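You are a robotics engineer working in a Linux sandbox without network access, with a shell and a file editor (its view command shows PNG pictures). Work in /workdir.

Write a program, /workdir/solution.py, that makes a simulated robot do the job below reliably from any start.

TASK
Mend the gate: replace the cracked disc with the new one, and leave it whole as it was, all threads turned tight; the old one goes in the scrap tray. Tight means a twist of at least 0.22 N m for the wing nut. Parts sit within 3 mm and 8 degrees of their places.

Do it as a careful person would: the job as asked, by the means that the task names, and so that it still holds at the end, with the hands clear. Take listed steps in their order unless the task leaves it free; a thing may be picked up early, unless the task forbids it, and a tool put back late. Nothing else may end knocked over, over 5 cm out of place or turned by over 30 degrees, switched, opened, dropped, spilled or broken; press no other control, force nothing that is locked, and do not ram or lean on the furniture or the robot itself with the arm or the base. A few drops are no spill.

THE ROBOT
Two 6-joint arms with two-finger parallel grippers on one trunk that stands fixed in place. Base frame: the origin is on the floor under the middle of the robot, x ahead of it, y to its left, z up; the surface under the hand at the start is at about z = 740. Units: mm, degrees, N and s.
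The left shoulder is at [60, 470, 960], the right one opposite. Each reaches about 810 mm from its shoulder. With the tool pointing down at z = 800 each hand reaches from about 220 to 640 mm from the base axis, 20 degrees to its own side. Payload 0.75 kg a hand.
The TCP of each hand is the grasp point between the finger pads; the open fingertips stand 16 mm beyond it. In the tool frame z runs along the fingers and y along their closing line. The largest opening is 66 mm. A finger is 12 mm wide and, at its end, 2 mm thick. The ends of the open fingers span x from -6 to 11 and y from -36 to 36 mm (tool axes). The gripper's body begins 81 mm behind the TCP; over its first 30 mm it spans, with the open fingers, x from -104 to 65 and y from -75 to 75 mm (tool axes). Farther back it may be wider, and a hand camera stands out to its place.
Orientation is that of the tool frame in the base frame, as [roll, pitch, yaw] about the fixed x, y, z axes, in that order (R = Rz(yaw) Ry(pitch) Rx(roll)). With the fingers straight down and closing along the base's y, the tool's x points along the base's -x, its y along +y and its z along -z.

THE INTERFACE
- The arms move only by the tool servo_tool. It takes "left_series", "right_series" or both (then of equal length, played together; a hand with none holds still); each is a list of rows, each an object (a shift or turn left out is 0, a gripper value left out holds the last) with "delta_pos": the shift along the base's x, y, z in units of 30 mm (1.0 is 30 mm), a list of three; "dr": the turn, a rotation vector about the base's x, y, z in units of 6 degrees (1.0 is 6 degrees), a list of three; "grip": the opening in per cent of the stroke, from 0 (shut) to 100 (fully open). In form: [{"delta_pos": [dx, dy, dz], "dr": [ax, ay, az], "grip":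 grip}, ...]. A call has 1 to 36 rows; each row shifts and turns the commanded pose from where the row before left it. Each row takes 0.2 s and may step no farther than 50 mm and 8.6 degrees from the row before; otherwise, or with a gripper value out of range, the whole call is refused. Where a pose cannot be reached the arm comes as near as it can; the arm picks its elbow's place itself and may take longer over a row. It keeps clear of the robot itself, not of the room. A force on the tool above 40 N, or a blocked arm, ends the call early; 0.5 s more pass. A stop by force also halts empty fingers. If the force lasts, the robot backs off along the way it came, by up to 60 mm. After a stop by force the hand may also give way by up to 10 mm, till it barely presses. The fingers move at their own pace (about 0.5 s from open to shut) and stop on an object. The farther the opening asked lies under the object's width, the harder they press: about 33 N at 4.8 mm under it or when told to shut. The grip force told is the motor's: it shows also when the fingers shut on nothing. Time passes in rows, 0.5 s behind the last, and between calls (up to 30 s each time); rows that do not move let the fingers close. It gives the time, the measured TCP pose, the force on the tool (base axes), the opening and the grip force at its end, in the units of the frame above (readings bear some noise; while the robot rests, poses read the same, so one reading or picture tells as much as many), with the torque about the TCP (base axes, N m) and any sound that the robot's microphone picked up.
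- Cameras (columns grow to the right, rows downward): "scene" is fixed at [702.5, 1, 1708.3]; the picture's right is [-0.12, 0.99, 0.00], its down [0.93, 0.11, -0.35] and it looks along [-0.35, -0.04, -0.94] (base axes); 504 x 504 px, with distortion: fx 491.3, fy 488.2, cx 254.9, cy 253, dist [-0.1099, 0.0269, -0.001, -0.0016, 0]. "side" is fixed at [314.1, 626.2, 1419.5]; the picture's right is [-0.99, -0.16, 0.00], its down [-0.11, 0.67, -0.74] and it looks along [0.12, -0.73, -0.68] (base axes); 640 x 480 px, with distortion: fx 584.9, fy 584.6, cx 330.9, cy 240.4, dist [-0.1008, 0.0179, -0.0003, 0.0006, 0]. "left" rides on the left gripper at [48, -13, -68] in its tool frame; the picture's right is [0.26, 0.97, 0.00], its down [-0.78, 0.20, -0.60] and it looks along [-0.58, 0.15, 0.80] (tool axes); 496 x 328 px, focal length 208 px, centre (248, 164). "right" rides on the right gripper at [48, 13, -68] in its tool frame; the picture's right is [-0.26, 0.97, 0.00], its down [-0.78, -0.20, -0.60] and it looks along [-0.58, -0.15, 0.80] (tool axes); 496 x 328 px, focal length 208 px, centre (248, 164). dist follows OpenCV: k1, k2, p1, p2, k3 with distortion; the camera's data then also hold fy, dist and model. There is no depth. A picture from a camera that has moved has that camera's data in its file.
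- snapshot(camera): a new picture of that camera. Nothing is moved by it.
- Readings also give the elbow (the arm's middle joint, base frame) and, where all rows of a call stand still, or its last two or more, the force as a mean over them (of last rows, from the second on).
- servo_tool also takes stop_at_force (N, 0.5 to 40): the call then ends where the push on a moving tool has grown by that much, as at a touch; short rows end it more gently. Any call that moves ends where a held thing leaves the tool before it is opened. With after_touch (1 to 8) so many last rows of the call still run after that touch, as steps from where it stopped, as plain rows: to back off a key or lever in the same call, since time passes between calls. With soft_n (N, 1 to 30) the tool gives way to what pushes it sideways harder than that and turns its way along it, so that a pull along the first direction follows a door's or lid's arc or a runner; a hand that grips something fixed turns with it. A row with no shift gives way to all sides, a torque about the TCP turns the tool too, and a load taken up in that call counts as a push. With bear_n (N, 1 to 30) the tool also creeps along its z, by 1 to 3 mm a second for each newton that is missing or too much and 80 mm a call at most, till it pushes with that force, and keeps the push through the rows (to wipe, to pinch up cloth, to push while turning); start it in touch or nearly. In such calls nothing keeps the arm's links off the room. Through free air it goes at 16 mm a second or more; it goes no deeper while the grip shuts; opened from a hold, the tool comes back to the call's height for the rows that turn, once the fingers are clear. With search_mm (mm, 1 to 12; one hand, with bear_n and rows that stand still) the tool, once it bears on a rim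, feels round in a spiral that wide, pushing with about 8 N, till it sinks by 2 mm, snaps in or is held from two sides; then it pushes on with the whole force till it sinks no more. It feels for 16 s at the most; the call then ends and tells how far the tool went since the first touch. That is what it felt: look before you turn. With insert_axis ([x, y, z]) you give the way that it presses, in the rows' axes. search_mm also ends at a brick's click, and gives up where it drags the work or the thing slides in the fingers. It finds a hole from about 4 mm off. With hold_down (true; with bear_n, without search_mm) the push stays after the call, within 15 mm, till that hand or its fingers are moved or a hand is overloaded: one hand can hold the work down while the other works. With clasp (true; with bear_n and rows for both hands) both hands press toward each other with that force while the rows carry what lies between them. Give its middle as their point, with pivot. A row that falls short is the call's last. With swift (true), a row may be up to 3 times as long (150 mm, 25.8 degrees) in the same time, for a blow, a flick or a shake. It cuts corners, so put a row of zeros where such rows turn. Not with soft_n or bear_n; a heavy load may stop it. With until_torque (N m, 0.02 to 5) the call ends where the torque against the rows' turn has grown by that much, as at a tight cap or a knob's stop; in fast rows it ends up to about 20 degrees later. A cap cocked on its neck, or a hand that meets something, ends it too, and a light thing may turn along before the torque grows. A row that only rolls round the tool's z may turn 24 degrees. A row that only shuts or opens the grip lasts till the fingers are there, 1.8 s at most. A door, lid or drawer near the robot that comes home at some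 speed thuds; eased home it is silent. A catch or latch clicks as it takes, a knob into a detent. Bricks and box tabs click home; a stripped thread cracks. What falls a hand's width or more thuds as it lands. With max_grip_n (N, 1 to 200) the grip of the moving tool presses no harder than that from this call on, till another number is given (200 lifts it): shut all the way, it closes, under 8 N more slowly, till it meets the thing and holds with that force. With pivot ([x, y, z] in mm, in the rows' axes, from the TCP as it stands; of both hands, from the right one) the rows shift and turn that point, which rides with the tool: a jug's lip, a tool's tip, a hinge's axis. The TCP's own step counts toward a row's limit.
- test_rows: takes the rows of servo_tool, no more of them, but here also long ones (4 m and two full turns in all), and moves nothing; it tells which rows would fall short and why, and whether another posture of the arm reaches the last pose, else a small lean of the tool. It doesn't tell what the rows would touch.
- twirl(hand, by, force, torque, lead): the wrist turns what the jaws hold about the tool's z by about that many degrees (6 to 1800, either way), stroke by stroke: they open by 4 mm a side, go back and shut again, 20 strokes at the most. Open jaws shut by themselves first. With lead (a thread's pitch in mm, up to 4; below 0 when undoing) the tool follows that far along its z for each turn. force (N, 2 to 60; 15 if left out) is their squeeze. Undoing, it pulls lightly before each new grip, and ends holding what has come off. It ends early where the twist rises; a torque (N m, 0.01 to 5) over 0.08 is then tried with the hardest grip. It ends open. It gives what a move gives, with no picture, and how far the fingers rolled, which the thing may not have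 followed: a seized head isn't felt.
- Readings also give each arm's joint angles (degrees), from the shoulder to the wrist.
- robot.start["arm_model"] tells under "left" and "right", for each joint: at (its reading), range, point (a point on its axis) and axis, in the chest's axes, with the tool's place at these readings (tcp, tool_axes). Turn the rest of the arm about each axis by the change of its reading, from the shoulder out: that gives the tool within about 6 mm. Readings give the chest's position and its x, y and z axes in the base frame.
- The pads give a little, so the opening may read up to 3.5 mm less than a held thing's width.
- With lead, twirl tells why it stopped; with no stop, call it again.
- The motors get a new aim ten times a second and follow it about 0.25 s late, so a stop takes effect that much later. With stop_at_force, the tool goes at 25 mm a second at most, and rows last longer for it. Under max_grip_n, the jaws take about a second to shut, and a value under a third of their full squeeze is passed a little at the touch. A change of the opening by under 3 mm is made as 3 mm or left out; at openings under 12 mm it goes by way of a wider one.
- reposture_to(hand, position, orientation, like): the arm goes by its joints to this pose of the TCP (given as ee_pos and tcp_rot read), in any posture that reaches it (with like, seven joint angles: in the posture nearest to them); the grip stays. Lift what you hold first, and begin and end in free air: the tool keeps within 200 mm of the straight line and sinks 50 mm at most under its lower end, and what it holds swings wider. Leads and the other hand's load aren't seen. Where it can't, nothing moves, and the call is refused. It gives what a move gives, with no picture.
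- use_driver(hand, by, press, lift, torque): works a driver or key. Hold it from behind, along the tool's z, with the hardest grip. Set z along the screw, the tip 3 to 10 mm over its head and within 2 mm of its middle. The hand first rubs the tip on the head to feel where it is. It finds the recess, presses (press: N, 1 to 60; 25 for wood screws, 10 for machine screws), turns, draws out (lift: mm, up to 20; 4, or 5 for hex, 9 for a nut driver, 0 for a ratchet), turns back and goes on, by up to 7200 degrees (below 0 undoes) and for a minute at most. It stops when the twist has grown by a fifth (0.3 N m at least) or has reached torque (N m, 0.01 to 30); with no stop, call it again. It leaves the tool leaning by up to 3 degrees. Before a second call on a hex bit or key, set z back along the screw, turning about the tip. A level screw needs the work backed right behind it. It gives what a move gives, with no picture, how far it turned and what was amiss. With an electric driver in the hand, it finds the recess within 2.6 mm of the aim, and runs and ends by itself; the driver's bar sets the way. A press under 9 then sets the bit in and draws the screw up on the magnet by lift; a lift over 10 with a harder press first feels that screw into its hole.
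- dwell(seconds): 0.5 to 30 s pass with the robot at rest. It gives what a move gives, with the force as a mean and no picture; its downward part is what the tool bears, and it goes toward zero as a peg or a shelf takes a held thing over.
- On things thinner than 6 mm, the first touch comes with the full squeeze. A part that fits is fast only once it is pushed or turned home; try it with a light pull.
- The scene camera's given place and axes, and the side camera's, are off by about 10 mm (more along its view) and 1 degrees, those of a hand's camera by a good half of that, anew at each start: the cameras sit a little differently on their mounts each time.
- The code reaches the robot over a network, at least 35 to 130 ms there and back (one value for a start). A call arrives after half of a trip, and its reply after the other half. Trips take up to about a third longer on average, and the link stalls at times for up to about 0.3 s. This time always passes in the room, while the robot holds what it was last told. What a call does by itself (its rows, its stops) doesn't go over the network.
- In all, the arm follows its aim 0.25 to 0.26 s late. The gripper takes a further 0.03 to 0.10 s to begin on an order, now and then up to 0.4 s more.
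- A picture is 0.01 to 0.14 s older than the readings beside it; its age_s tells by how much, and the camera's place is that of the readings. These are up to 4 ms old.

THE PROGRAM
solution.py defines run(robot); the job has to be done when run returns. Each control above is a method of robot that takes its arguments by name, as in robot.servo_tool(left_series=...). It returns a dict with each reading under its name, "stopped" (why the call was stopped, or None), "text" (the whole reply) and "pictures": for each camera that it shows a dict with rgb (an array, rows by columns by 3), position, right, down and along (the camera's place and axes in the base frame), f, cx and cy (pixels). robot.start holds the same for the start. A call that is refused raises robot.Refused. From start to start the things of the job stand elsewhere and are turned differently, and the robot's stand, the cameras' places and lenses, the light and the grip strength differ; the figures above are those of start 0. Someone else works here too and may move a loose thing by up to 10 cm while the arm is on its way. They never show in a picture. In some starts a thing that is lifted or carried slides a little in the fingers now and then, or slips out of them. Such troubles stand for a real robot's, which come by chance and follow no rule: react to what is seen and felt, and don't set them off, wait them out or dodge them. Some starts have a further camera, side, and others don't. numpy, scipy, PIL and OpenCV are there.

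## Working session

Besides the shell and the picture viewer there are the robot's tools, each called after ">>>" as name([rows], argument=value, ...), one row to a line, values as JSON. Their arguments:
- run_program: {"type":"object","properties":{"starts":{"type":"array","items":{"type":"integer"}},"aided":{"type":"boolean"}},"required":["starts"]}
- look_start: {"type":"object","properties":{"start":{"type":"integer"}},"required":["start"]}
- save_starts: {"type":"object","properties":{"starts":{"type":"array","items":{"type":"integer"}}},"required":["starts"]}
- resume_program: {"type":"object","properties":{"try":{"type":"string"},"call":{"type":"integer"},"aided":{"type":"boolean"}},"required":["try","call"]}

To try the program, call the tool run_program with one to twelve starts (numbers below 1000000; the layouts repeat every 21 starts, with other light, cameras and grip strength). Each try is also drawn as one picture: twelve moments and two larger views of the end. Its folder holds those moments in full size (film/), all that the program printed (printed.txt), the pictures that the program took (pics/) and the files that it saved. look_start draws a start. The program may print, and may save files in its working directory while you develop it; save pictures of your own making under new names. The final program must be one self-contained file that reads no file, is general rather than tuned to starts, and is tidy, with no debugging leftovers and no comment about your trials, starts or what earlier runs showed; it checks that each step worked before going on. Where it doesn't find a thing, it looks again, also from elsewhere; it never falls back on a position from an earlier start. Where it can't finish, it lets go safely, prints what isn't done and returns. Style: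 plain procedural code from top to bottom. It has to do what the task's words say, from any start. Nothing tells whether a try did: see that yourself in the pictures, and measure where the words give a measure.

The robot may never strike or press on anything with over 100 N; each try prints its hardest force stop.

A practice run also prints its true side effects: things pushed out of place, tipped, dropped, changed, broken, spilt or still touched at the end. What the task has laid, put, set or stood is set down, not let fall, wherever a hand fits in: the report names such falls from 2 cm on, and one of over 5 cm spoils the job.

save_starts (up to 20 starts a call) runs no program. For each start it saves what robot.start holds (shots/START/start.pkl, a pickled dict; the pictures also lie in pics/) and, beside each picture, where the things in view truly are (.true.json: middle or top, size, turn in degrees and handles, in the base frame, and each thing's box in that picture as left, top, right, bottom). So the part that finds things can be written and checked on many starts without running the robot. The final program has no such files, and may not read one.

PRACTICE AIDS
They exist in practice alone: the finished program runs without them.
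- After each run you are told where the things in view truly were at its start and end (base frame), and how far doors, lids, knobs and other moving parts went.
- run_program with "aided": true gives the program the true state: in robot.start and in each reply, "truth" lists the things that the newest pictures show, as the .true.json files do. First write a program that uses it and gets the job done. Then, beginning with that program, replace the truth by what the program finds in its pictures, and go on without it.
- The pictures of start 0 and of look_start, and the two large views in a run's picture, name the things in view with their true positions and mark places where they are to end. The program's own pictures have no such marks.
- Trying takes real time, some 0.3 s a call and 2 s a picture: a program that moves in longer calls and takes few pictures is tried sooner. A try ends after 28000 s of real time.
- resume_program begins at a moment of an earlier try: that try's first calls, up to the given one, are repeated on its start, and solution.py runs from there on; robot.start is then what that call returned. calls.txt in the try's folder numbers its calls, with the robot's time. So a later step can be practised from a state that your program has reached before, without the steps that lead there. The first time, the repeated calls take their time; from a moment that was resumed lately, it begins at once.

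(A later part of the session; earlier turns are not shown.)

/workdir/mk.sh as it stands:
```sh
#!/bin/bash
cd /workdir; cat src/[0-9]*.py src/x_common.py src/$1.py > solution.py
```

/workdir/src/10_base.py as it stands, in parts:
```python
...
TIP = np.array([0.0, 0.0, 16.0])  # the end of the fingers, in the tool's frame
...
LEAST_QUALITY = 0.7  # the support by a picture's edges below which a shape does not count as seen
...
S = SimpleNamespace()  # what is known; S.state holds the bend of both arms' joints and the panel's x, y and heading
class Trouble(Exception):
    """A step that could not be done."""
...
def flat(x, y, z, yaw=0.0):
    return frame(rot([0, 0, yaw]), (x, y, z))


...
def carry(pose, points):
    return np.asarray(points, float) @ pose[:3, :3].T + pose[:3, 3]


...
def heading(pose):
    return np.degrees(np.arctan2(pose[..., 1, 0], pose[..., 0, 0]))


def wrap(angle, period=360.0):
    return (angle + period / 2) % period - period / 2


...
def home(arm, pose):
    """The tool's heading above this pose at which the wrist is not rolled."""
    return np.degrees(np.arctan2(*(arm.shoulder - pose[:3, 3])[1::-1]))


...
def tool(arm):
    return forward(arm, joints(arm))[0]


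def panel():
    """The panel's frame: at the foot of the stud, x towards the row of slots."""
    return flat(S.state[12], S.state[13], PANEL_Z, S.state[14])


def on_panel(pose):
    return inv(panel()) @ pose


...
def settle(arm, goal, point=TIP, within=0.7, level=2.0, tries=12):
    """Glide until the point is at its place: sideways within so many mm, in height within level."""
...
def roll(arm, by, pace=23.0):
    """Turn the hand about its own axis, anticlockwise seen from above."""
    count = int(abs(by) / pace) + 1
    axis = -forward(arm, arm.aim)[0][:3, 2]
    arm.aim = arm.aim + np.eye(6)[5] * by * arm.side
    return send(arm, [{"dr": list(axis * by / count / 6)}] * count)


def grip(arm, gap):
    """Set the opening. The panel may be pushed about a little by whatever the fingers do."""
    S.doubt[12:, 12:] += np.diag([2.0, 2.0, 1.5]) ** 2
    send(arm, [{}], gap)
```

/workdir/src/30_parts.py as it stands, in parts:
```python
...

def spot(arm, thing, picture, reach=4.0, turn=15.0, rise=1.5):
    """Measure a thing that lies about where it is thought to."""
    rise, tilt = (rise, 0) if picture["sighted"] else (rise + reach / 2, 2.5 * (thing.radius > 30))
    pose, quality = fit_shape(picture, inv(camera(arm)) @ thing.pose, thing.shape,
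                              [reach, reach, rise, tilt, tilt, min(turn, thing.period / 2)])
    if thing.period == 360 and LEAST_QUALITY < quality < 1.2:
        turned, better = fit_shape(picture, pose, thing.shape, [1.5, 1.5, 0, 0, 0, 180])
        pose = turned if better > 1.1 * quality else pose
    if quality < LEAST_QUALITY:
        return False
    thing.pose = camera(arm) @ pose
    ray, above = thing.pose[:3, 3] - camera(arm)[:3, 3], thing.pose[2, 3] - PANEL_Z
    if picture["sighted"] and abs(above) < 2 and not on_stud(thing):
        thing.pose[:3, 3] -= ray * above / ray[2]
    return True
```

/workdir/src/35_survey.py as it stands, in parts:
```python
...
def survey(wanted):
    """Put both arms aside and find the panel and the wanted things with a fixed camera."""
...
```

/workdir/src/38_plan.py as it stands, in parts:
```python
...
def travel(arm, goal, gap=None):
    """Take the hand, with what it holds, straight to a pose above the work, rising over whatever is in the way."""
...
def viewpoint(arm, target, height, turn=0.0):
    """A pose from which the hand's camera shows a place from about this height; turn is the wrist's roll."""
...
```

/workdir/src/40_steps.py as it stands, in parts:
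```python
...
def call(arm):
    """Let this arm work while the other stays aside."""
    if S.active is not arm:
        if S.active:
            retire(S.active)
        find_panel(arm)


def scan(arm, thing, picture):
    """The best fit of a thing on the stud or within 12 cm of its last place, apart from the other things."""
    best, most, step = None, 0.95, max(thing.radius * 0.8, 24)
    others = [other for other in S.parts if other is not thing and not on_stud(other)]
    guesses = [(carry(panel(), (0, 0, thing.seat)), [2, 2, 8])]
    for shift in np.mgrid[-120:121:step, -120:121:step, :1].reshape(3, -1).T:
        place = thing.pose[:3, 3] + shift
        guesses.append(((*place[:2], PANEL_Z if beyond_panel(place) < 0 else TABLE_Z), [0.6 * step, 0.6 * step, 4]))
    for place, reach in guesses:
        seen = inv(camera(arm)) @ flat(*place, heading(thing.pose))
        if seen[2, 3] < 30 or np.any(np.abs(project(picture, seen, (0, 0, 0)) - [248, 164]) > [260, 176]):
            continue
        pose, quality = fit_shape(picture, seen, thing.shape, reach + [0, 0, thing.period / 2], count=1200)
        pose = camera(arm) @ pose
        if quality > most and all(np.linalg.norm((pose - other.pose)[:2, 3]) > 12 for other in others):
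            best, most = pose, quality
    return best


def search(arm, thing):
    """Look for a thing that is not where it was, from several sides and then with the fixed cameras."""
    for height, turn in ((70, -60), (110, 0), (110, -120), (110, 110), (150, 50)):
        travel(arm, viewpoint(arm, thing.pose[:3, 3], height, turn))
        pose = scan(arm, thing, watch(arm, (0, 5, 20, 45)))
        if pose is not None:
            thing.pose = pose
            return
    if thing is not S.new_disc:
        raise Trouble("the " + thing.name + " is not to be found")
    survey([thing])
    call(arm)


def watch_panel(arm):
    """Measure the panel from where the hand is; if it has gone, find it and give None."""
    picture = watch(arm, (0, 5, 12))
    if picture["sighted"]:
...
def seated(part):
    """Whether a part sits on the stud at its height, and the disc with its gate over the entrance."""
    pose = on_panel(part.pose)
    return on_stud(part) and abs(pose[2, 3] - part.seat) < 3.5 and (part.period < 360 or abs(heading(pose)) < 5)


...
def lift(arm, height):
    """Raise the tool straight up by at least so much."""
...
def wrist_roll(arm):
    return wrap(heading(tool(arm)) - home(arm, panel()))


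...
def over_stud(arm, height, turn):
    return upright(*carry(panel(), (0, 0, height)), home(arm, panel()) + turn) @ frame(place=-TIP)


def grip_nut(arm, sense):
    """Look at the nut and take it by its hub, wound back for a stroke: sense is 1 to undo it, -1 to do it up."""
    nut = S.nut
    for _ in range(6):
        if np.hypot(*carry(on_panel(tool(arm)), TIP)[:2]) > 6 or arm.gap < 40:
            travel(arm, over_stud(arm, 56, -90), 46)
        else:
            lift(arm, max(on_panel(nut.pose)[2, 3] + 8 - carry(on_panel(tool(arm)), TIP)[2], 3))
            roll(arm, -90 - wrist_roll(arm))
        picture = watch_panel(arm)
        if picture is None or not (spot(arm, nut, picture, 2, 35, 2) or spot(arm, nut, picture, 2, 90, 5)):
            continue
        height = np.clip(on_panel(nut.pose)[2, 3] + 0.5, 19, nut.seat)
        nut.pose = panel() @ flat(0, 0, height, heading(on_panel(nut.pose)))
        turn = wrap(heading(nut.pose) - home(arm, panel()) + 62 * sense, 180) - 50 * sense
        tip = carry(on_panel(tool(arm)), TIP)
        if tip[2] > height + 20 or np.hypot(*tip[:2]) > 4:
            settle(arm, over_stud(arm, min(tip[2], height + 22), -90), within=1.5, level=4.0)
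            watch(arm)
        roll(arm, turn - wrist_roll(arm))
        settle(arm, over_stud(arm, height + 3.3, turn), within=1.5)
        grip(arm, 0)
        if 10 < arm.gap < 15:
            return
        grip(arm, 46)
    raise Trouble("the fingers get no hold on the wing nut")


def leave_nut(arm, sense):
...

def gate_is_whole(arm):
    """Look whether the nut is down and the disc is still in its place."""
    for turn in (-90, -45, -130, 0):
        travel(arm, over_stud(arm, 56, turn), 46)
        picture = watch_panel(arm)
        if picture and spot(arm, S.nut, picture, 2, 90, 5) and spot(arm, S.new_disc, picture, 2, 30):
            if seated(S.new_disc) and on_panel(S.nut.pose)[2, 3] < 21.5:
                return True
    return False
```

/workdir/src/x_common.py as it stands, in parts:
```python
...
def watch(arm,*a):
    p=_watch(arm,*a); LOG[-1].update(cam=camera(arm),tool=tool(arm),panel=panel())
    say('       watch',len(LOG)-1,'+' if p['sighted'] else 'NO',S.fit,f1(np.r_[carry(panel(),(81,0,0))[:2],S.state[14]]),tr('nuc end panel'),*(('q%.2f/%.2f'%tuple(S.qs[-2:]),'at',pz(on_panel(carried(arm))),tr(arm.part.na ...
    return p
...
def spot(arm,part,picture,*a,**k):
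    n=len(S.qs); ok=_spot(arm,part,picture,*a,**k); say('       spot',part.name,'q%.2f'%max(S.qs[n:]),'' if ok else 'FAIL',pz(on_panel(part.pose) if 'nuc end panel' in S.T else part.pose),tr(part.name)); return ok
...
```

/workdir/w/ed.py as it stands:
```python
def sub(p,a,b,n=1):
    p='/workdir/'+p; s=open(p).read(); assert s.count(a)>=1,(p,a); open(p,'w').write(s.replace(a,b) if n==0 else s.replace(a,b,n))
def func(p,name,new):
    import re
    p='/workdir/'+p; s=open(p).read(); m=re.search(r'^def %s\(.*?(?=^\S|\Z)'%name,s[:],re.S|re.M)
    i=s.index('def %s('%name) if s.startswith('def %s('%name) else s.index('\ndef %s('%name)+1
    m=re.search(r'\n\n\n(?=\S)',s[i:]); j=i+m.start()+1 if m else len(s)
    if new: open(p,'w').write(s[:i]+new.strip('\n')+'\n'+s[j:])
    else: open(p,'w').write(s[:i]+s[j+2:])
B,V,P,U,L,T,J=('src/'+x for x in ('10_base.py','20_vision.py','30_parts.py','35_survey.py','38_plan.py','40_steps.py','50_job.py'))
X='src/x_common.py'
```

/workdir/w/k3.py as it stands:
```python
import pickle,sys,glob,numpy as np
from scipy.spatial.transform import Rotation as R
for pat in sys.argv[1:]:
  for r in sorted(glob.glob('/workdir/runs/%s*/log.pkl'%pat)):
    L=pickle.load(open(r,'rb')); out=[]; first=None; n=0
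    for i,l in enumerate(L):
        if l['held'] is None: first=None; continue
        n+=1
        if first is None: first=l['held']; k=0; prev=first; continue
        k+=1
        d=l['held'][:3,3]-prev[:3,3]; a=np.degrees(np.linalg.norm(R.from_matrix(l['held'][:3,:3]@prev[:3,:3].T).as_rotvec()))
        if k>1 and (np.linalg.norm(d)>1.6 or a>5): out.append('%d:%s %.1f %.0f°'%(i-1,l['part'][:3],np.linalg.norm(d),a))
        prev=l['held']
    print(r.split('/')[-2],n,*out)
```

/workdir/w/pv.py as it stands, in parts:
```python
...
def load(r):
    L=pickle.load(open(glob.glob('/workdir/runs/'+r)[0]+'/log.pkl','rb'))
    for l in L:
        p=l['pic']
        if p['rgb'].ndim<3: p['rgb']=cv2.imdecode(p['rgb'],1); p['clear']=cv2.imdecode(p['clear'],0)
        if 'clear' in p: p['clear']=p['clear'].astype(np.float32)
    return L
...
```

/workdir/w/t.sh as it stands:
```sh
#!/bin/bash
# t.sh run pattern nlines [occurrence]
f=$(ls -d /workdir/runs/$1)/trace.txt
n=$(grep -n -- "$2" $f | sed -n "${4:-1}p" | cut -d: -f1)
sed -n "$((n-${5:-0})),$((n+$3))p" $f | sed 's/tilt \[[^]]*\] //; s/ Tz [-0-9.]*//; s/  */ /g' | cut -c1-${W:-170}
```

```bash
cd /workdir && W=190 w/t.sh 034_start46 "== lay_in_tray" 22 1 0; python - <<'EOF'
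import pickle,glob
for r in sorted(glob.glob('/workdir/runs/03[034]*/log.pkl')):
    L=pickle.load(open(r,'rb')); c=[(i,tuple(l['truth']['scrap tray']['centre'][:2])) for i,l in enumerate(L) if 'scrap tray' in l['truth']]
    ch=[c[0]]+[b for a,b in zip(c,c[1:]) if a[1]!=b[1]]
    if len(ch)>1: print(r.split('/')[-2],ch)
EOF
```

```text
== lay_in_tray right
 314 #262 travel r [346.0 55.8 36.0] yaw -165 gap 10.8 Fz -1.1 part [316.1 47.2 30.6 16.1 0.1]
 watch 49 NO (0, 0) [426.8 -9.3 -90.9] TW 426 -12 740 y-91 t0 q0.63/1.69 at [318.8 47.8 22.1 16.2 14.3] T 316 46 12 y16 t15
 spot tray [476.0 -244.0 740.0 0.2 0.0] T 316 54 -17 y2 t0
== set_down right
 318 #265 settle r [343.9 64.3 3.8] yaw -164 gap 10.8 Fz 0.3 part [314.2 55.8 -2.9 16.0 0.7]
 watch 50 NO (0, 0) [426.8 -9.3 -90.9] TW 426 -12 740 y-91 t0 q1.85/1.85 at [314.1 55.8 -2.9 15.9 0.7] T 314 55 -4 y16 t1
 321 #268 glide r [343.1 63.2 -4.5] yaw -165 gap 10.8 Fz 0.3 part [313.1 55.0 -10.8 15.3 0.5]
 322 #269 glide r [343.1 63.2 -4.9] yaw -165 gap 10.8 Fz 4.9 part [313.2 55.2 -11.5 15.1 0.9]
 323 #270 glide r [343.1 63.5 -4.9] yaw -165 gap 10.8 Fz 7.6 part [313.2 55.6 -11.7 14.8 1.4]
 324 #271 grip r [343.6 64.0 -5.5] yaw -165 gap 26.4 Fz 7.1 
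 327 #273 lift r [343.6 61.4 18.0] yaw -165 gap 26.8 Fz -2.0 
 watch 51 NO (0, 0) [426.8 -9.3 -90.9] TW 426 -12 740 y-91 t0
 spot cracked disc q1.61 [315.1 52.8 -13.0 14.2 0.7] T 315 52 -13 y14 t0
== put_on new disc
== make_trip new disc
 plan left way -0 lean -12 cost 10.0 [-85.4 164.7 -17.0 -178.3 0.0] -> [76.2 -30.9 0.0 -178.3 0.0] False
 332 #276 travel r [339.3 29.9 122.7] yaw -115 gap 26.8 Fz 1.1 
 334 #277 swing_to r [551.7 -84.9 225.6] yaw -89 gap 26.8 Fz 1.3 
== find_panel left
 336 #278 swing_to l [50.2 -24.0 149.8] yaw -142 gap 33.9 Fz -3.6 
 watch 52 + (154, 160) [426.2 -9.7 -90.5] TW 426 -12 740 y-91 t0
 340 #281 travel l [46.3 3.4 78.8] yaw 148 gap 29.7 Fz -0.8 
034_start46 [(0, (475.0, -245.0)), (49, (476.0, -248.0)), (51, (471.0, -251.0))]
```

```bash
cd /workdir/w && cat > e35.py <<'EOF'
from ed import *
sub(P,'''def spot(arm, thing, picture, reach=4.0, turn=15.0, rise=1.5):
    """Measure a thing that lies about where it is thought to."""''','''def spot(arm, thing, picture, reach=4.0, turn=15.0, rise=1.5, least=LEAST_QUALITY):
    """Measure a thing that lies about where it is thought to."""''')
sub(P,'''    if quality < LEAST_QUALITY:
        return False
    thing.pose''','''    if quality < least:
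        return False
    thing.pose''')
sub(T,"best, most, step = None, 0.95,","best, most, step = None, 0.8,")
func(T,'search','''
def search(arm, thing):
    """Look for a thing that is not where it was, from several sides and then with the fixed cameras."""
    views = [(0, 0, 70, -60), (0, 0, 110, 0), (0, 0, 110, -120), (0, 0, 110, 110), (0, 0, 150, 50)]
    if thing.radius < 30:
        views += [(x, y, 80, -30) for x, y in ((-60, -60), (-60, 60), (60, 60), (60, -60))]
    for x, y, height, turn in views:
        travel(arm, viewpoint(arm, thing.pose[:3, 3] + [x, y, 0], height, turn))
        pose = scan(arm, thing, watch(arm, (0, 5, 20, 45)))
        if pose is not None:
            thing.pose = pose
            return
    if thing is not S.new_disc:
        raise Trouble("the " + thing.name + " is not to be found")
    survey([thing])
    call(arm)
''')
func(T,'grip_nut','''
def grip_nut(arm, sense):
    """Look at the nut and take it by its hub, wound back for a stroke: sense is 1 to undo it, -1 to do it up."""
    nut = S.nut
    for attempt, view in enumerate((-90, -50, -130, -90, -10, 40, -90)):
        if np.hypot(*carry(on_panel(tool(arm)), TIP)[:2]) > 6 or arm.gap < 40:
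            travel(arm, over_stud(arm, 56, view), 46)
        else:
            lift(arm, max(on_panel(nut.pose)[2, 3] + 8 - carry(on_panel(tool(arm)), TIP)[2], 3))
            roll(arm, view - wrist_roll(arm))
        picture, least = watch_panel(arm), LEAST_QUALITY - 0.03 * attempt
        if not picture or not (spot(arm, nut, picture, 2, 35, 2) or spot(arm, nut, picture, 2, 90, 5, least)):
            continue
        height = np.clip(on_panel(nut.pose)[2, 3] + 0.5, 19, nut.seat)
        nut.pose = panel() @ flat(0, 0, height, heading(on_panel(nut.pose)))
        turn = wrap(heading(nut.pose) - home(arm, panel()) + 62 * sense, 180) - 50 * sense
        tip = carry(on_panel(tool(arm)), TIP)
        if tip[2] > height + 20 or np.hypot(*tip[:2]) > 4:
            settle(arm, over_stud(arm, min(tip[2], height + 22), view), within=1.5, level=4.0)
            watch(arm)
        roll(arm, turn - wrist_roll(arm))
        settle(arm, over_stud(arm, height + 3.3, turn), within=1.5)
        grip(arm, 0)
        if 10 < arm.gap < 15:
            return
        grip(arm, 46)
    raise Trouble("the fingers get no hold on the wing nut")
''')
func(T,'gate_is_whole','''
def gate_is_whole(arm):
    """Look whether the nut is down and the disc is still in its place."""
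    for attempt, view in enumerate((-90, -45, -130, 0, 50, -90)):
        travel(arm, over_stud(arm, 56, view), 46)
        picture, least = watch_panel(arm), LEAST_QUALITY - 0.04 * attempt
        if picture and spot(arm, S.nut, picture, 2, 90, 5, least) and spot(arm, S.new_disc, picture, 2, 30):
            if seated(S.new_disc) and on_panel(S.nut.pose)[2, 3] < 21.5:
                return True
    return False
''')
EOF
python e35.py; cd ..; ./mk.sh x12; python -c "import solution"; rm -f trace.txt
```

```text
(no output)
```

>>> run_program(starts=[45,52,53,54,55,56,57,58,60,61,62,63], aided=true)

```text
start 45: the program ran to its end; ended at 735 s after 656 calls; force stops 0; side effects: none; picture: runs/040_start45/film.png
truly, at the start (base frame, mm): nuc end panel middle [441.0, -35.0, 763.0], turned -78.0 degrees; new disc middle [525.0, 226.0, 749.0], turned -111.0 degrees; spacer middle [424.0, 45.0, 768.0], turned -78.0 degrees; wing nut middle [424.0, 45.0, 786.0], turned -78.0 degrees; cracked disc middle [424.0, 45.0, 766.0], turned -78.0 degrees; scrap top [425.0, -295.0, 744.0], turned -90.0 degrees; scrap tray middle [425.0, -295.0, 755.0], turned -90.0 degrees
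truly, at the end (base frame, mm): nuc end panel middle [438.0, -26.0, 763.0], turned -79.0 degrees; new disc middle [422.0, 53.0, 766.0], turned -79.0 degrees; spacer middle [421.0, 54.0, 768.0], turned -86.0 degrees; wing nut middle [421.0, 54.0, 786.0], turned -68.0 degrees; cracked disc middle [425.0, -295.0, 753.0], turned -60.0 degrees; scrap top [425.0, -295.0, 744.0], turned -90.0 degrees; honey section middle [320.0, -665.0, 794.0], turned -88.0 degrees; honey section middle [408.0, -669.0, 794.0], turned -91.0 degrees; honey section middle [496.0, -665.0, 794.0], turned -89.0 degrees; scrap tray middle [425.0, -295.0, 755.0], turned -90.0 degrees; honey section middle [584.0, -669.0, 794.0], turned -92.0 degrees
The gate is mended.
make_trip=8 survey=1 find_panel=3 line_up=3 [1.6 3.1 4.1 4.5]

start 52: the program ran to its end; ended at 606 s after 370 calls; force stops 0; side effects: none; picture: runs/040_start52/film.png
truly, at the start (base frame, mm): nuc end panel middle [392.0, -62.0, 763.0], turned -81.0 degrees; new disc middle [429.0, 149.0, 749.0], turned -103.0 degrees; spacer middle [380.0, 18.0, 768.0], turned -81.0 degrees; wing nut middle [380.0, 18.0, 786.0], turned -81.0 degrees; cracked disc middle [380.0, 18.0, 766.0], turned -81.0 degrees; scrap top [375.0, -345.0, 744.0], turned -90.0 degrees; scrap tray middle [375.0, -345.0, 755.0], turned -90.0 degrees
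truly, at the end (base frame, mm): nuc end panel middle [298.0, 91.0, 763.0], turned 149.0 degrees; new disc middle [218.0, 44.0, 749.0], turned -128.0 degrees; spacer middle [367.0, 49.0, 768.0], turned 143.0 degrees; wing nut middle [367.0, 50.0, 792.0], turned 95.0 degrees; cracked disc middle [368.0, 49.0, 766.0], turned 147.0 degrees; scrap top [375.0, -345.0, 744.0], turned -90.0 degrees; scrap tray middle [375.0, -345.0, 755.0], turned -90.0 degrees; honey section middle [358.0, -719.0, 794.0], turned -91.0 degrees; honey section middle [270.0, -715.0, 794.0], turned -88.0 degrees; honey section middle [446.0, -715.0, 794.0], turned -89.0 degrees; honey section middle [534.0, -719.0, 794.0], turned -92.0 degrees
Stopped: the spacer is not to be found
Not done: the cracked disc is not in the tray; the gate is not closed and tight; the new disc is not fitted
make_trip=4 search=1 FAIL=1 survey=3 find_panel=3 draw_off False=2 []

start 53: the program ran to its end; ended at 517 s after 405 calls; force stops 0; side effects: eg panel on the floor; eg collar on the floor; picture: runs/040_start53/film.png
truly, at the start (base frame, mm): nuc end panel middle [372.0, -118.0, 763.0], turned -95.0 degrees; new disc middle [571.0, 71.0, 749.0], turned 44.0 degrees; spacer middle [379.0, -37.0, 768.0], turned -95.0 degrees; wing nut middle [379.0, -37.0, 786.0], turned -95.0 degrees; cracked disc middle [379.0, -37.0, 766.0], turned -95.0 degrees; scrap top [425.0, -345.0, 744.0], turned -90.0 degrees; scrap tray middle [425.0, -345.0, 755.0], turned -90.0 degrees; entrance gate leaflet middle [798.0, -190.0, 873.0], turned -82.0 degrees
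truly, at the end (base frame, mm): nuc end panel middle [122.0, -384.0, 23.0], turned -163.0 degrees; new disc middle [336.0, 5.0, 749.0], turned -26.0 degrees; wing nut middle [137.0, -151.0, 52.0], turned -177.0 degrees; cracked disc middle [426.0, -342.0, 753.0], turned 43.0 degrees; scrap top [425.0, -345.0, 744.0], turned -90.0 degrees; scrap tray middle [425.0, -345.0, 755.0], turned -90.0 degrees; honey section middle [320.0, -715.0, 794.0], turned -88.0 degrees; honey section middle [408.0, -719.0, 794.0], turned -91.0 degrees; honey section middle [496.0, -715.0, 794.0], turned -89.0 degrees; honey section middle [584.0, -719.0, 794.0], turned -92.0 degrees
Stopped: the fixed cameras do not show the panel
Not done: the gate is not closed and tight; the new disc is not fitted
make_trip=8 search=1 FAIL=2 survey=3 find_panel=4 >>>=1 draw_off False=1 []

start 54: the program ran to its end; ended at 797 s after 720 calls; force stops 0; side effects: none; picture: runs/040_start54/film.png
truly, at the start (base frame, mm): nuc end panel middle [411.0, 60.0, 763.0], turned -95.0 degrees; new disc middle [509.0, 262.0, 749.0], turned -4.0 degrees; spacer middle [418.0, 140.0, 768.0], turned -95.0 degrees; wing nut middle [418.0, 140.0, 786.0], turned -95.0 degrees; cracked disc middle [418.0, 140.0, 766.0], turned -95.0 degrees; scrap top [425.0, -195.0, 744.0], turned -90.0 degrees; scrap tray middle [425.0, -195.0, 755.0], turned -90.0 degrees; entrance gate leaflet middle [745.0, -7.0, 873.0], turned -83.0 degrees
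truly, at the end (base frame, mm): nuc end panel middle [413.0, 61.0, 763.0], turned -95.0 degrees; new disc middle [420.0, 141.0, 766.0], turned -95.0 degrees; spacer middle [420.0, 142.0, 768.0], turned -101.0 degrees; wing nut middle [419.0, 142.0, 786.0], turned -97.0 degrees; cracked disc middle [426.0, -195.0, 753.0], turned -60.0 degrees; scrap top [425.0, -195.0, 744.0], turned -90.0 degrees; honey section middle [320.0, -565.0, 794.0], turned -88.0 degrees; honey section middle [408.0, -569.0, 794.0], turned -91.0 degrees; honey section middle [496.0, -565.0, 794.0], turned -89.0 degrees; honey section middle [584.0, -569.0, 794.0], turned -92.0 degrees; scrap tray middle [425.0, -195.0, 755.0], turned -90.0 degrees; section crate middle [496.0, -790.0, 777.0], turned -90.0 degrees
The gate is mended.
make_trip=11 search=1 FAIL=1 survey=1 find_panel=3 line_up=3 [3.2 3.9 4.0 4.2]

start 55: the program ran to its end; ended at 777 s after 678 calls; force stops 0; side effects: none; picture: runs/040_start55/film.png
truly, at the start (base frame, mm): nuc end panel middle [488.0, 23.0, 763.0], turned -81.0 degrees; new disc middle [514.0, 288.0, 749.0], turned -102.0 degrees; spacer middle [475.0, 103.0, 768.0], turned -81.0 degrees; wing nut middle [475.0, 103.0, 786.0], turned -81.0 degrees; cracked disc middle [475.0, 103.0, 766.0], turned -81.0 degrees; scrap top [425.0, -245.0, 744.0], turned -90.0 degrees; scrap tray middle [425.0, -245.0, 755.0], turned -90.0 degrees
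truly, at the end (base frame, mm): nuc end panel middle [488.0, 29.0, 763.0], turned -80.0 degrees; new disc middle [475.0, 109.0, 766.0], turned -80.0 degrees; spacer middle [473.0, 109.0, 768.0], turned -79.0 degrees; wing nut middle [474.0, 109.0, 786.0], turned -78.0 degrees; cracked disc middle [424.0, -246.0, 753.0], turned -60.0 degrees; scrap top [425.0, -245.0, 744.0], turned -90.0 degrees; honey section middle [320.0, -615.0, 794.0], turned -88.0 degrees; honey section middle [408.0, -619.0, 794.0], turned -91.0 degrees; honey section middle [496.0, -615.0, 794.0], turned -89.0 degrees; honey section middle [584.0, -619.0, 794.0], turned -92.0 degrees; scrap tray middle [425.0, -245.0, 755.0], turned -90.0 degrees
The gate is mended.
make_trip=9 survey=1 find_panel=3 line_up=3 [3.0 3.8 4.1 5.3]

start 56: the program ran to its end; ended at 731 s after 576 calls; force stops 0; side effects: eg disc on the floor; picture: runs/040_start56/film.png
truly, at the start (base frame, mm): nuc end panel middle [358.0, 6.0, 763.0], turned -96.0 degrees; new disc middle [399.0, 227.0, 749.0], turned -51.0 degrees; spacer middle [367.0, 87.0, 768.0], turned -96.0 degrees; wing nut middle [367.0, 87.0, 786.0], turned -96.0 degrees; cracked disc middle [367.0, 87.0, 766.0], turned -96.0 degrees; scrap top [375.0, -345.0, 744.0], turned -90.0 degrees; scrap tray middle [375.0, -345.0, 755.0], turned -90.0 degrees; entrance gate leaflet middle [721.0, -76.0, 873.0], turned -92.0 degrees
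truly, at the end (base frame, mm): nuc end panel middle [425.0, 77.0, 763.0], turned -9.0 degrees; new disc middle [192.0, 216.0, 9.0], turned 82.0 degrees; spacer middle [344.0, 90.0, 768.0], turned -4.0 degrees; wing nut middle [345.0, 89.0, 792.0], turned -107.0 degrees; cracked disc middle [344.0, 90.0, 766.0], turned -7.0 degrees; scrap top [375.0, -345.0, 744.0], turned -90.0 degrees; scrap tray middle [375.0, -345.0, 755.0], turned -90.0 degrees; honey section middle [358.0, -719.0, 794.0], turned -91.0 degrees; honey section middle [270.0, -715.0, 794.0], turned -88.0 degrees; honey section middle [446.0, -715.0, 794.0], turned -89.0 degrees; honey section middle [534.0, -719.0, 794.0], turned -92.0 degrees
Stopped: no arm can take the wing nut where it has to go
Not done: the cracked disc is not in the tray; the gate is not closed and tight; the new disc is not fitted
make_trip=7 survey=7 find_panel=7 >>>=1 draw_off False=6 []

start 57: the program ran to its end; ended at 893 s after 796 calls; force stops 0; side effects: none; picture: runs/040_start57/film.png
truly, at the start (base frame, mm): nuc end panel middle [421.0, -50.0, 763.0], turned -84.0 degrees; new disc middle [570.0, 177.0, 749.0], turned 108.0 degrees; spacer middle [412.0, 31.0, 768.0], turned -84.0 degrees; wing nut middle [412.0, 31.0, 786.0], turned -84.0 degrees; cracked disc middle [412.0, 31.0, 766.0], turned -84.0 degrees; scrap top [425.0, -295.0, 744.0], turned -90.0 degrees; scrap tray middle [425.0, -295.0, 755.0], turned -90.0 degrees
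truly, at the end (base frame, mm): nuc end panel middle [344.0, 76.0, 763.0], turned 159.0 degrees; new disc middle [419.0, 47.0, 766.0], turned 160.0 degrees; spacer middle [420.0, 46.0, 768.0], turned 130.0 degrees; wing nut middle [420.0, 47.0, 786.0], turned -9.0 degrees; cracked disc middle [428.0, -296.0, 753.0], turned 165.0 degrees; scrap top [425.0, -295.0, 744.0], turned -90.0 degrees; honey section middle [320.0, -665.0, 794.0], turned -88.0 degrees; honey section middle [408.0, -669.0, 794.0], turned -91.0 degrees; honey section middle [496.0, -665.0, 794.0], turned -89.0 degrees; scrap tray middle [425.0, -295.0, 755.0], turned -90.0 degrees; honey section middle [584.0, -669.0, 794.0], turned -92.0 degrees
The gate is mended.
make_trip=11 search=1 FAIL=2 survey=2 find_panel=4 draw_off False=1 line_up=3 [2.3 3.3 4.3 4.8]

start 58: the program ran to its end; ended at 5 s after 5 calls; force stops 0; side effects: none; picture: runs/040_start58/film.png
truly, at the start (base frame, mm): nuc end panel middle [473.0, -140.0, 763.0], turned -98.0 degrees; new disc middle [460.0, 132.0, 749.0], turned 32.0 degrees; spacer middle [485.0, -60.0, 768.0], turned -98.0 degrees; wing nut middle [485.0, -60.0, 786.0], turned -98.0 degrees; cracked disc middle [485.0, -60.0, 766.0], turned -98.0 degrees; scrap top [475.0, -395.0, 744.0], turned -90.0 degrees; scrap tray middle [475.0, -395.0, 755.0], turned -90.0 degrees; entrance gate leaflet middle [807.0, -279.0, 873.0], turned -76.0 degrees
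truly, at the end (base frame, mm): nuc end panel middle [473.0, -140.0, 763.0], turned -98.0 degrees; new disc middle [460.0, 132.0, 749.0], turned 32.0 degrees; spacer middle [485.0, -60.0, 768.0], turned -98.0 degrees; wing nut middle [485.0, -60.0, 786.0], turned -98.0 degrees; cracked disc middle [485.0, -60.0, 766.0], turned -98.0 degrees; scrap top [475.0, -395.0, 744.0], turned -90.0 degrees; scrap tray middle [475.0, -395.0, 755.0], turned -90.0 degrees; honey section middle [370.0, -765.0, 794.0], turned -88.0 degrees; honey section middle [458.0, -769.0, 794.0], turned -91.0 degrees; honey section middle [546.0, -765.0, 794.0], turned -89.0 degrees
Stopped: the fixed cameras do not show the panel, new disc, scrap tray
Not done: the cracked disc is not in the tray; the gate is not closed and tight; the new disc is not fitted
survey=1 []

start 60: the program ran to its end; ended at 764 s after 663 calls; force stops 0; side effects: none; picture: runs/040_start60/film.png
truly, at the start (base frame, mm): nuc end panel middle [409.0, -24.0, 763.0], turned -95.0 degrees; new disc middle [410.0, 173.0, 749.0], turned -98.0 degrees; spacer middle [415.0, 57.0, 768.0], turned -95.0 degrees; wing nut middle [415.0, 57.0, 786.0], turned -95.0 degrees; cracked disc middle [415.0, 57.0, 766.0], turned -95.0 degrees; scrap top [425.0, -245.0, 744.0], turned -90.0 degrees; scrap tray middle [425.0, -245.0, 755.0], turned -90.0 degrees
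truly, at the end (base frame, mm): nuc end panel middle [407.0, -21.0, 763.0], turned -95.0 degrees; new disc middle [414.0, 59.0, 766.0], turned -94.0 degrees; spacer middle [414.0, 59.0, 768.0], turned -119.0 degrees; wing nut middle [414.0, 60.0, 786.0], turned -97.0 degrees; cracked disc middle [427.0, -243.0, 753.0], turned -59.0 degrees; scrap top [425.0, -245.0, 744.0], turned -90.0 degrees; honey section middle [320.0, -615.0, 794.0], turned -88.0 degrees; honey section middle [408.0, -619.0, 794.0], turned -91.0 degrees; honey section middle [496.0, -615.0, 794.0], turned -89.0 degrees; honey section middle [584.0, -619.0, 794.0], turned -92.0 degrees; scrap tray middle [425.0, -245.0, 755.0], turned -90.0 degrees
The gate is mended.
make_trip=9 search=1 FAIL=4 survey=1 find_panel=3 line_up=3 [3.3 3.7 4.7 5.2]

start 61: the program ran to its end; ended at 945 s after 822 calls; force stops 0; side effects: none; picture: runs/040_start61/film.png
truly, at the start (base frame, mm): nuc end panel middle [464.0, 45.0, 763.0], turned -58.0 degrees; new disc middle [535.0, 285.0, 749.0], turned -12.0 degrees; spacer middle [421.0, 114.0, 768.0], turned -58.0 degrees; wing nut middle [421.0, 114.0, 786.0], turned -58.0 degrees; cracked disc middle [421.0, 114.0, 766.0], turned -58.0 degrees; scrap top [425.0, -195.0, 744.0], turned -90.0 degrees; scrap tray middle [425.0, -195.0, 755.0], turned -90.0 degrees; entrance gate leaflet middle [808.0, 110.0, 873.0], turned -96.0 degrees
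truly, at the end (base frame, mm): nuc end panel middle [486.0, 65.0, 763.0], turned -32.0 degrees; new disc middle [418.0, 108.0, 766.0], turned -33.0 degrees; spacer middle [418.0, 108.0, 768.0], turned -33.0 degrees; wing nut middle [418.0, 108.0, 786.0], turned 146.0 degrees; cracked disc middle [424.0, -198.0, 753.0], turned -61.0 degrees; scrap top [425.0, -195.0, 744.0], turned -90.0 degrees; honey section middle [320.0, -565.0, 794.0], turned -88.0 degrees; honey section middle [408.0, -569.0, 794.0], turned -91.0 degrees; honey section middle [496.0, -565.0, 794.0], turned -89.0 degrees; honey section middle [584.0, -569.0, 794.0], turned -92.0 degrees; scrap tray middle [425.0, -195.0, 755.0], turned -90.0 degrees; section crate middle [496.0, -790.0, 777.0], turned -90.0 degrees
The gate is mended.
make_trip=12 search=1 FAIL=1 survey=3 find_panel=5 draw_off False=2 line_up=4 [2.9 3.5 4.5 5.1]

start 62: the program ran to its end; ended at 761 s after 654 calls; force stops 0; side effects: none; picture: runs/040_start62/film.png
truly, at the start (base frame, mm): nuc end panel middle [401.0, -152.0, 763.0], turned -81.0 degrees; new disc middle [382.0, 111.0, 749.0], turned -80.0 degrees; spacer middle [389.0, -72.0, 768.0], turned -81.0 degrees; wing nut middle [389.0, -72.0, 786.0], turned -81.0 degrees; cracked disc middle [389.0, -72.0, 766.0], turned -81.0 degrees; scrap top [375.0, -395.0, 744.0], turned -90.0 degrees; scrap tray middle [375.0, -395.0, 755.0], turned -90.0 degrees; entrance gate leaflet middle [695.0, -52.0, 873.0], turned -106.0 degrees
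truly, at the end (base frame, mm): nuc end panel middle [397.0, -163.0, 763.0], turned -79.0 degrees; new disc middle [382.0, -83.0, 766.0], turned -78.0 degrees; spacer middle [381.0, -83.0, 768.0], turned -143.0 degrees; wing nut middle [381.0, -83.0, 786.0], turned -59.0 degrees; cracked disc middle [378.0, -395.0, 753.0], turned -60.0 degrees; scrap top [375.0, -395.0, 744.0], turned -90.0 degrees; scrap tray middle [375.0, -395.0, 755.0], turned -90.0 degrees; honey section middle [270.0, -765.0, 794.0], turned -88.0 degrees; honey section middle [358.0, -769.0, 794.0], turned -91.0 degrees; honey section middle [446.0, -765.0, 794.0], turned -89.0 degrees
The gate is mended.
make_trip=9 survey=1 find_panel=3 line_up=3 [4.1 3.4 4.1 4.4]

start 63: the program ran to its end; ended at 540 s after 412 calls; force stops 0; side effects: none; picture: runs/040_start63/film.png
truly, at the start (base frame, mm): nuc end panel middle [427.0, -32.0, 763.0], turned -95.0 degrees; new disc middle [547.0, 228.0, 749.0], turned -72.0 degrees; spacer middle [434.0, 48.0, 768.0], turned -95.0 degrees; wing nut middle [434.0, 48.0, 786.0], turned -95.0 degrees; cracked disc middle [434.0, 48.0, 766.0], turned -95.0 degrees; scrap top [425.0, -295.0, 744.0], turned -90.0 degrees; scrap tray middle [425.0, -295.0, 755.0], turned -90.0 degrees
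truly, at the end (base frame, mm): nuc end panel middle [425.0, -19.0, 763.0], turned -93.0 degrees; new disc middle [428.0, 62.0, 766.0], turned -94.0 degrees; spacer middle [429.0, 62.0, 768.0], turned -88.0 degrees; wing nut middle [466.0, 21.0, 764.0], turned -145.0 degrees; cracked disc middle [428.0, -295.0, 753.0], turned -59.0 degrees; scrap top [425.0, -295.0, 744.0], turned -90.0 degrees; honey section middle [320.0, -665.0, 794.0], turned -88.0 degrees; honey section middle [408.0, -669.0, 794.0], turned -91.0 degrees; honey section middle [496.0, -665.0, 794.0], turned -89.0 degrees; scrap tray middle [425.0, -295.0, 755.0], turned -90.0 degrees; honey section middle [584.0, -669.0, 794.0], turned -92.0 degrees
Stopped: no arm can take the wing nut where it has to go
Not done: the gate is not closed and tight
make_trip=10 search=2 FAIL=2 survey=1 find_panel=3 take False=1 line_up=2 []
```

```bash
cd /workdir && python w/sum.py 040; cd w; python k3.py 034 040
```

```text
040_start45 creep max 31 end 9 yaw 3 tries [1, 1, 1] NO 10 
040_start52 creep max 180 end 180 yaw 256 tries [] NO 29 nut:draw!@176 nut:draw!@252 spac:search@312
040_start53 creep max 365 end 365 yaw 138 tries [] NO 26 nut:draw!@180 disc:search@340 disc:heard@357
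040_start54 creep max 7 end 2 yaw 2 tries [1, 1, 1] NO 10 disc:search@304
040_start55 creep max 18 end 6 yaw 3 tries [1, 1, 1] NO 11 
040_start56 creep max 167 end 167 yaw 233 tries [] NO 55 nut:heard@155 nut:draw!@176 nut:draw!@235 nut:draw!@304 nut:draw!@363 nut:draw!@425 nut:draw!@484
040_start57 creep max 148 end 148 yaw 246 tries [1, 1, 1] NO 21 nut:draw!@178 disc:search@373
034_start40 33
034_start41 38
034_start42 34
034_start43 36
034_start44 34
034_start45 16
034_start46 39 49:cra 8.9 14°
034_start47 38
034_start48 33
034_start49 36
034_start50 33
034_start51 39 42:cra 3.9 7°
040_start45 36
040_start52 4
040_start53 22
040_start54 41 23:win 1.8 1°
040_start55 37
040_start56 12
040_start57 48 56:cra 1.8 3° 105:win 0.4 6° 106:win 0.5 6° 107:win 1.9 6°
040_start58 0
040_start60 34 24:win 1.8 0° 25:win 2.4 0°
040_start61 48 53:win 2.9 12°
040_start62 40 85:win 1.6 0°
040_start63 31Traceback (most recent call last):
  File "/workdir/w/sum.py", line 6, in <module>
    tw=np.array(tw); cr=np.linalg.norm(tw[:,:2]-tw[0,:2],axis=1)
                                       ~~^^^^^^
IndexError: too many indices for array: array is 1-dimensional, but 2 were indexed
```

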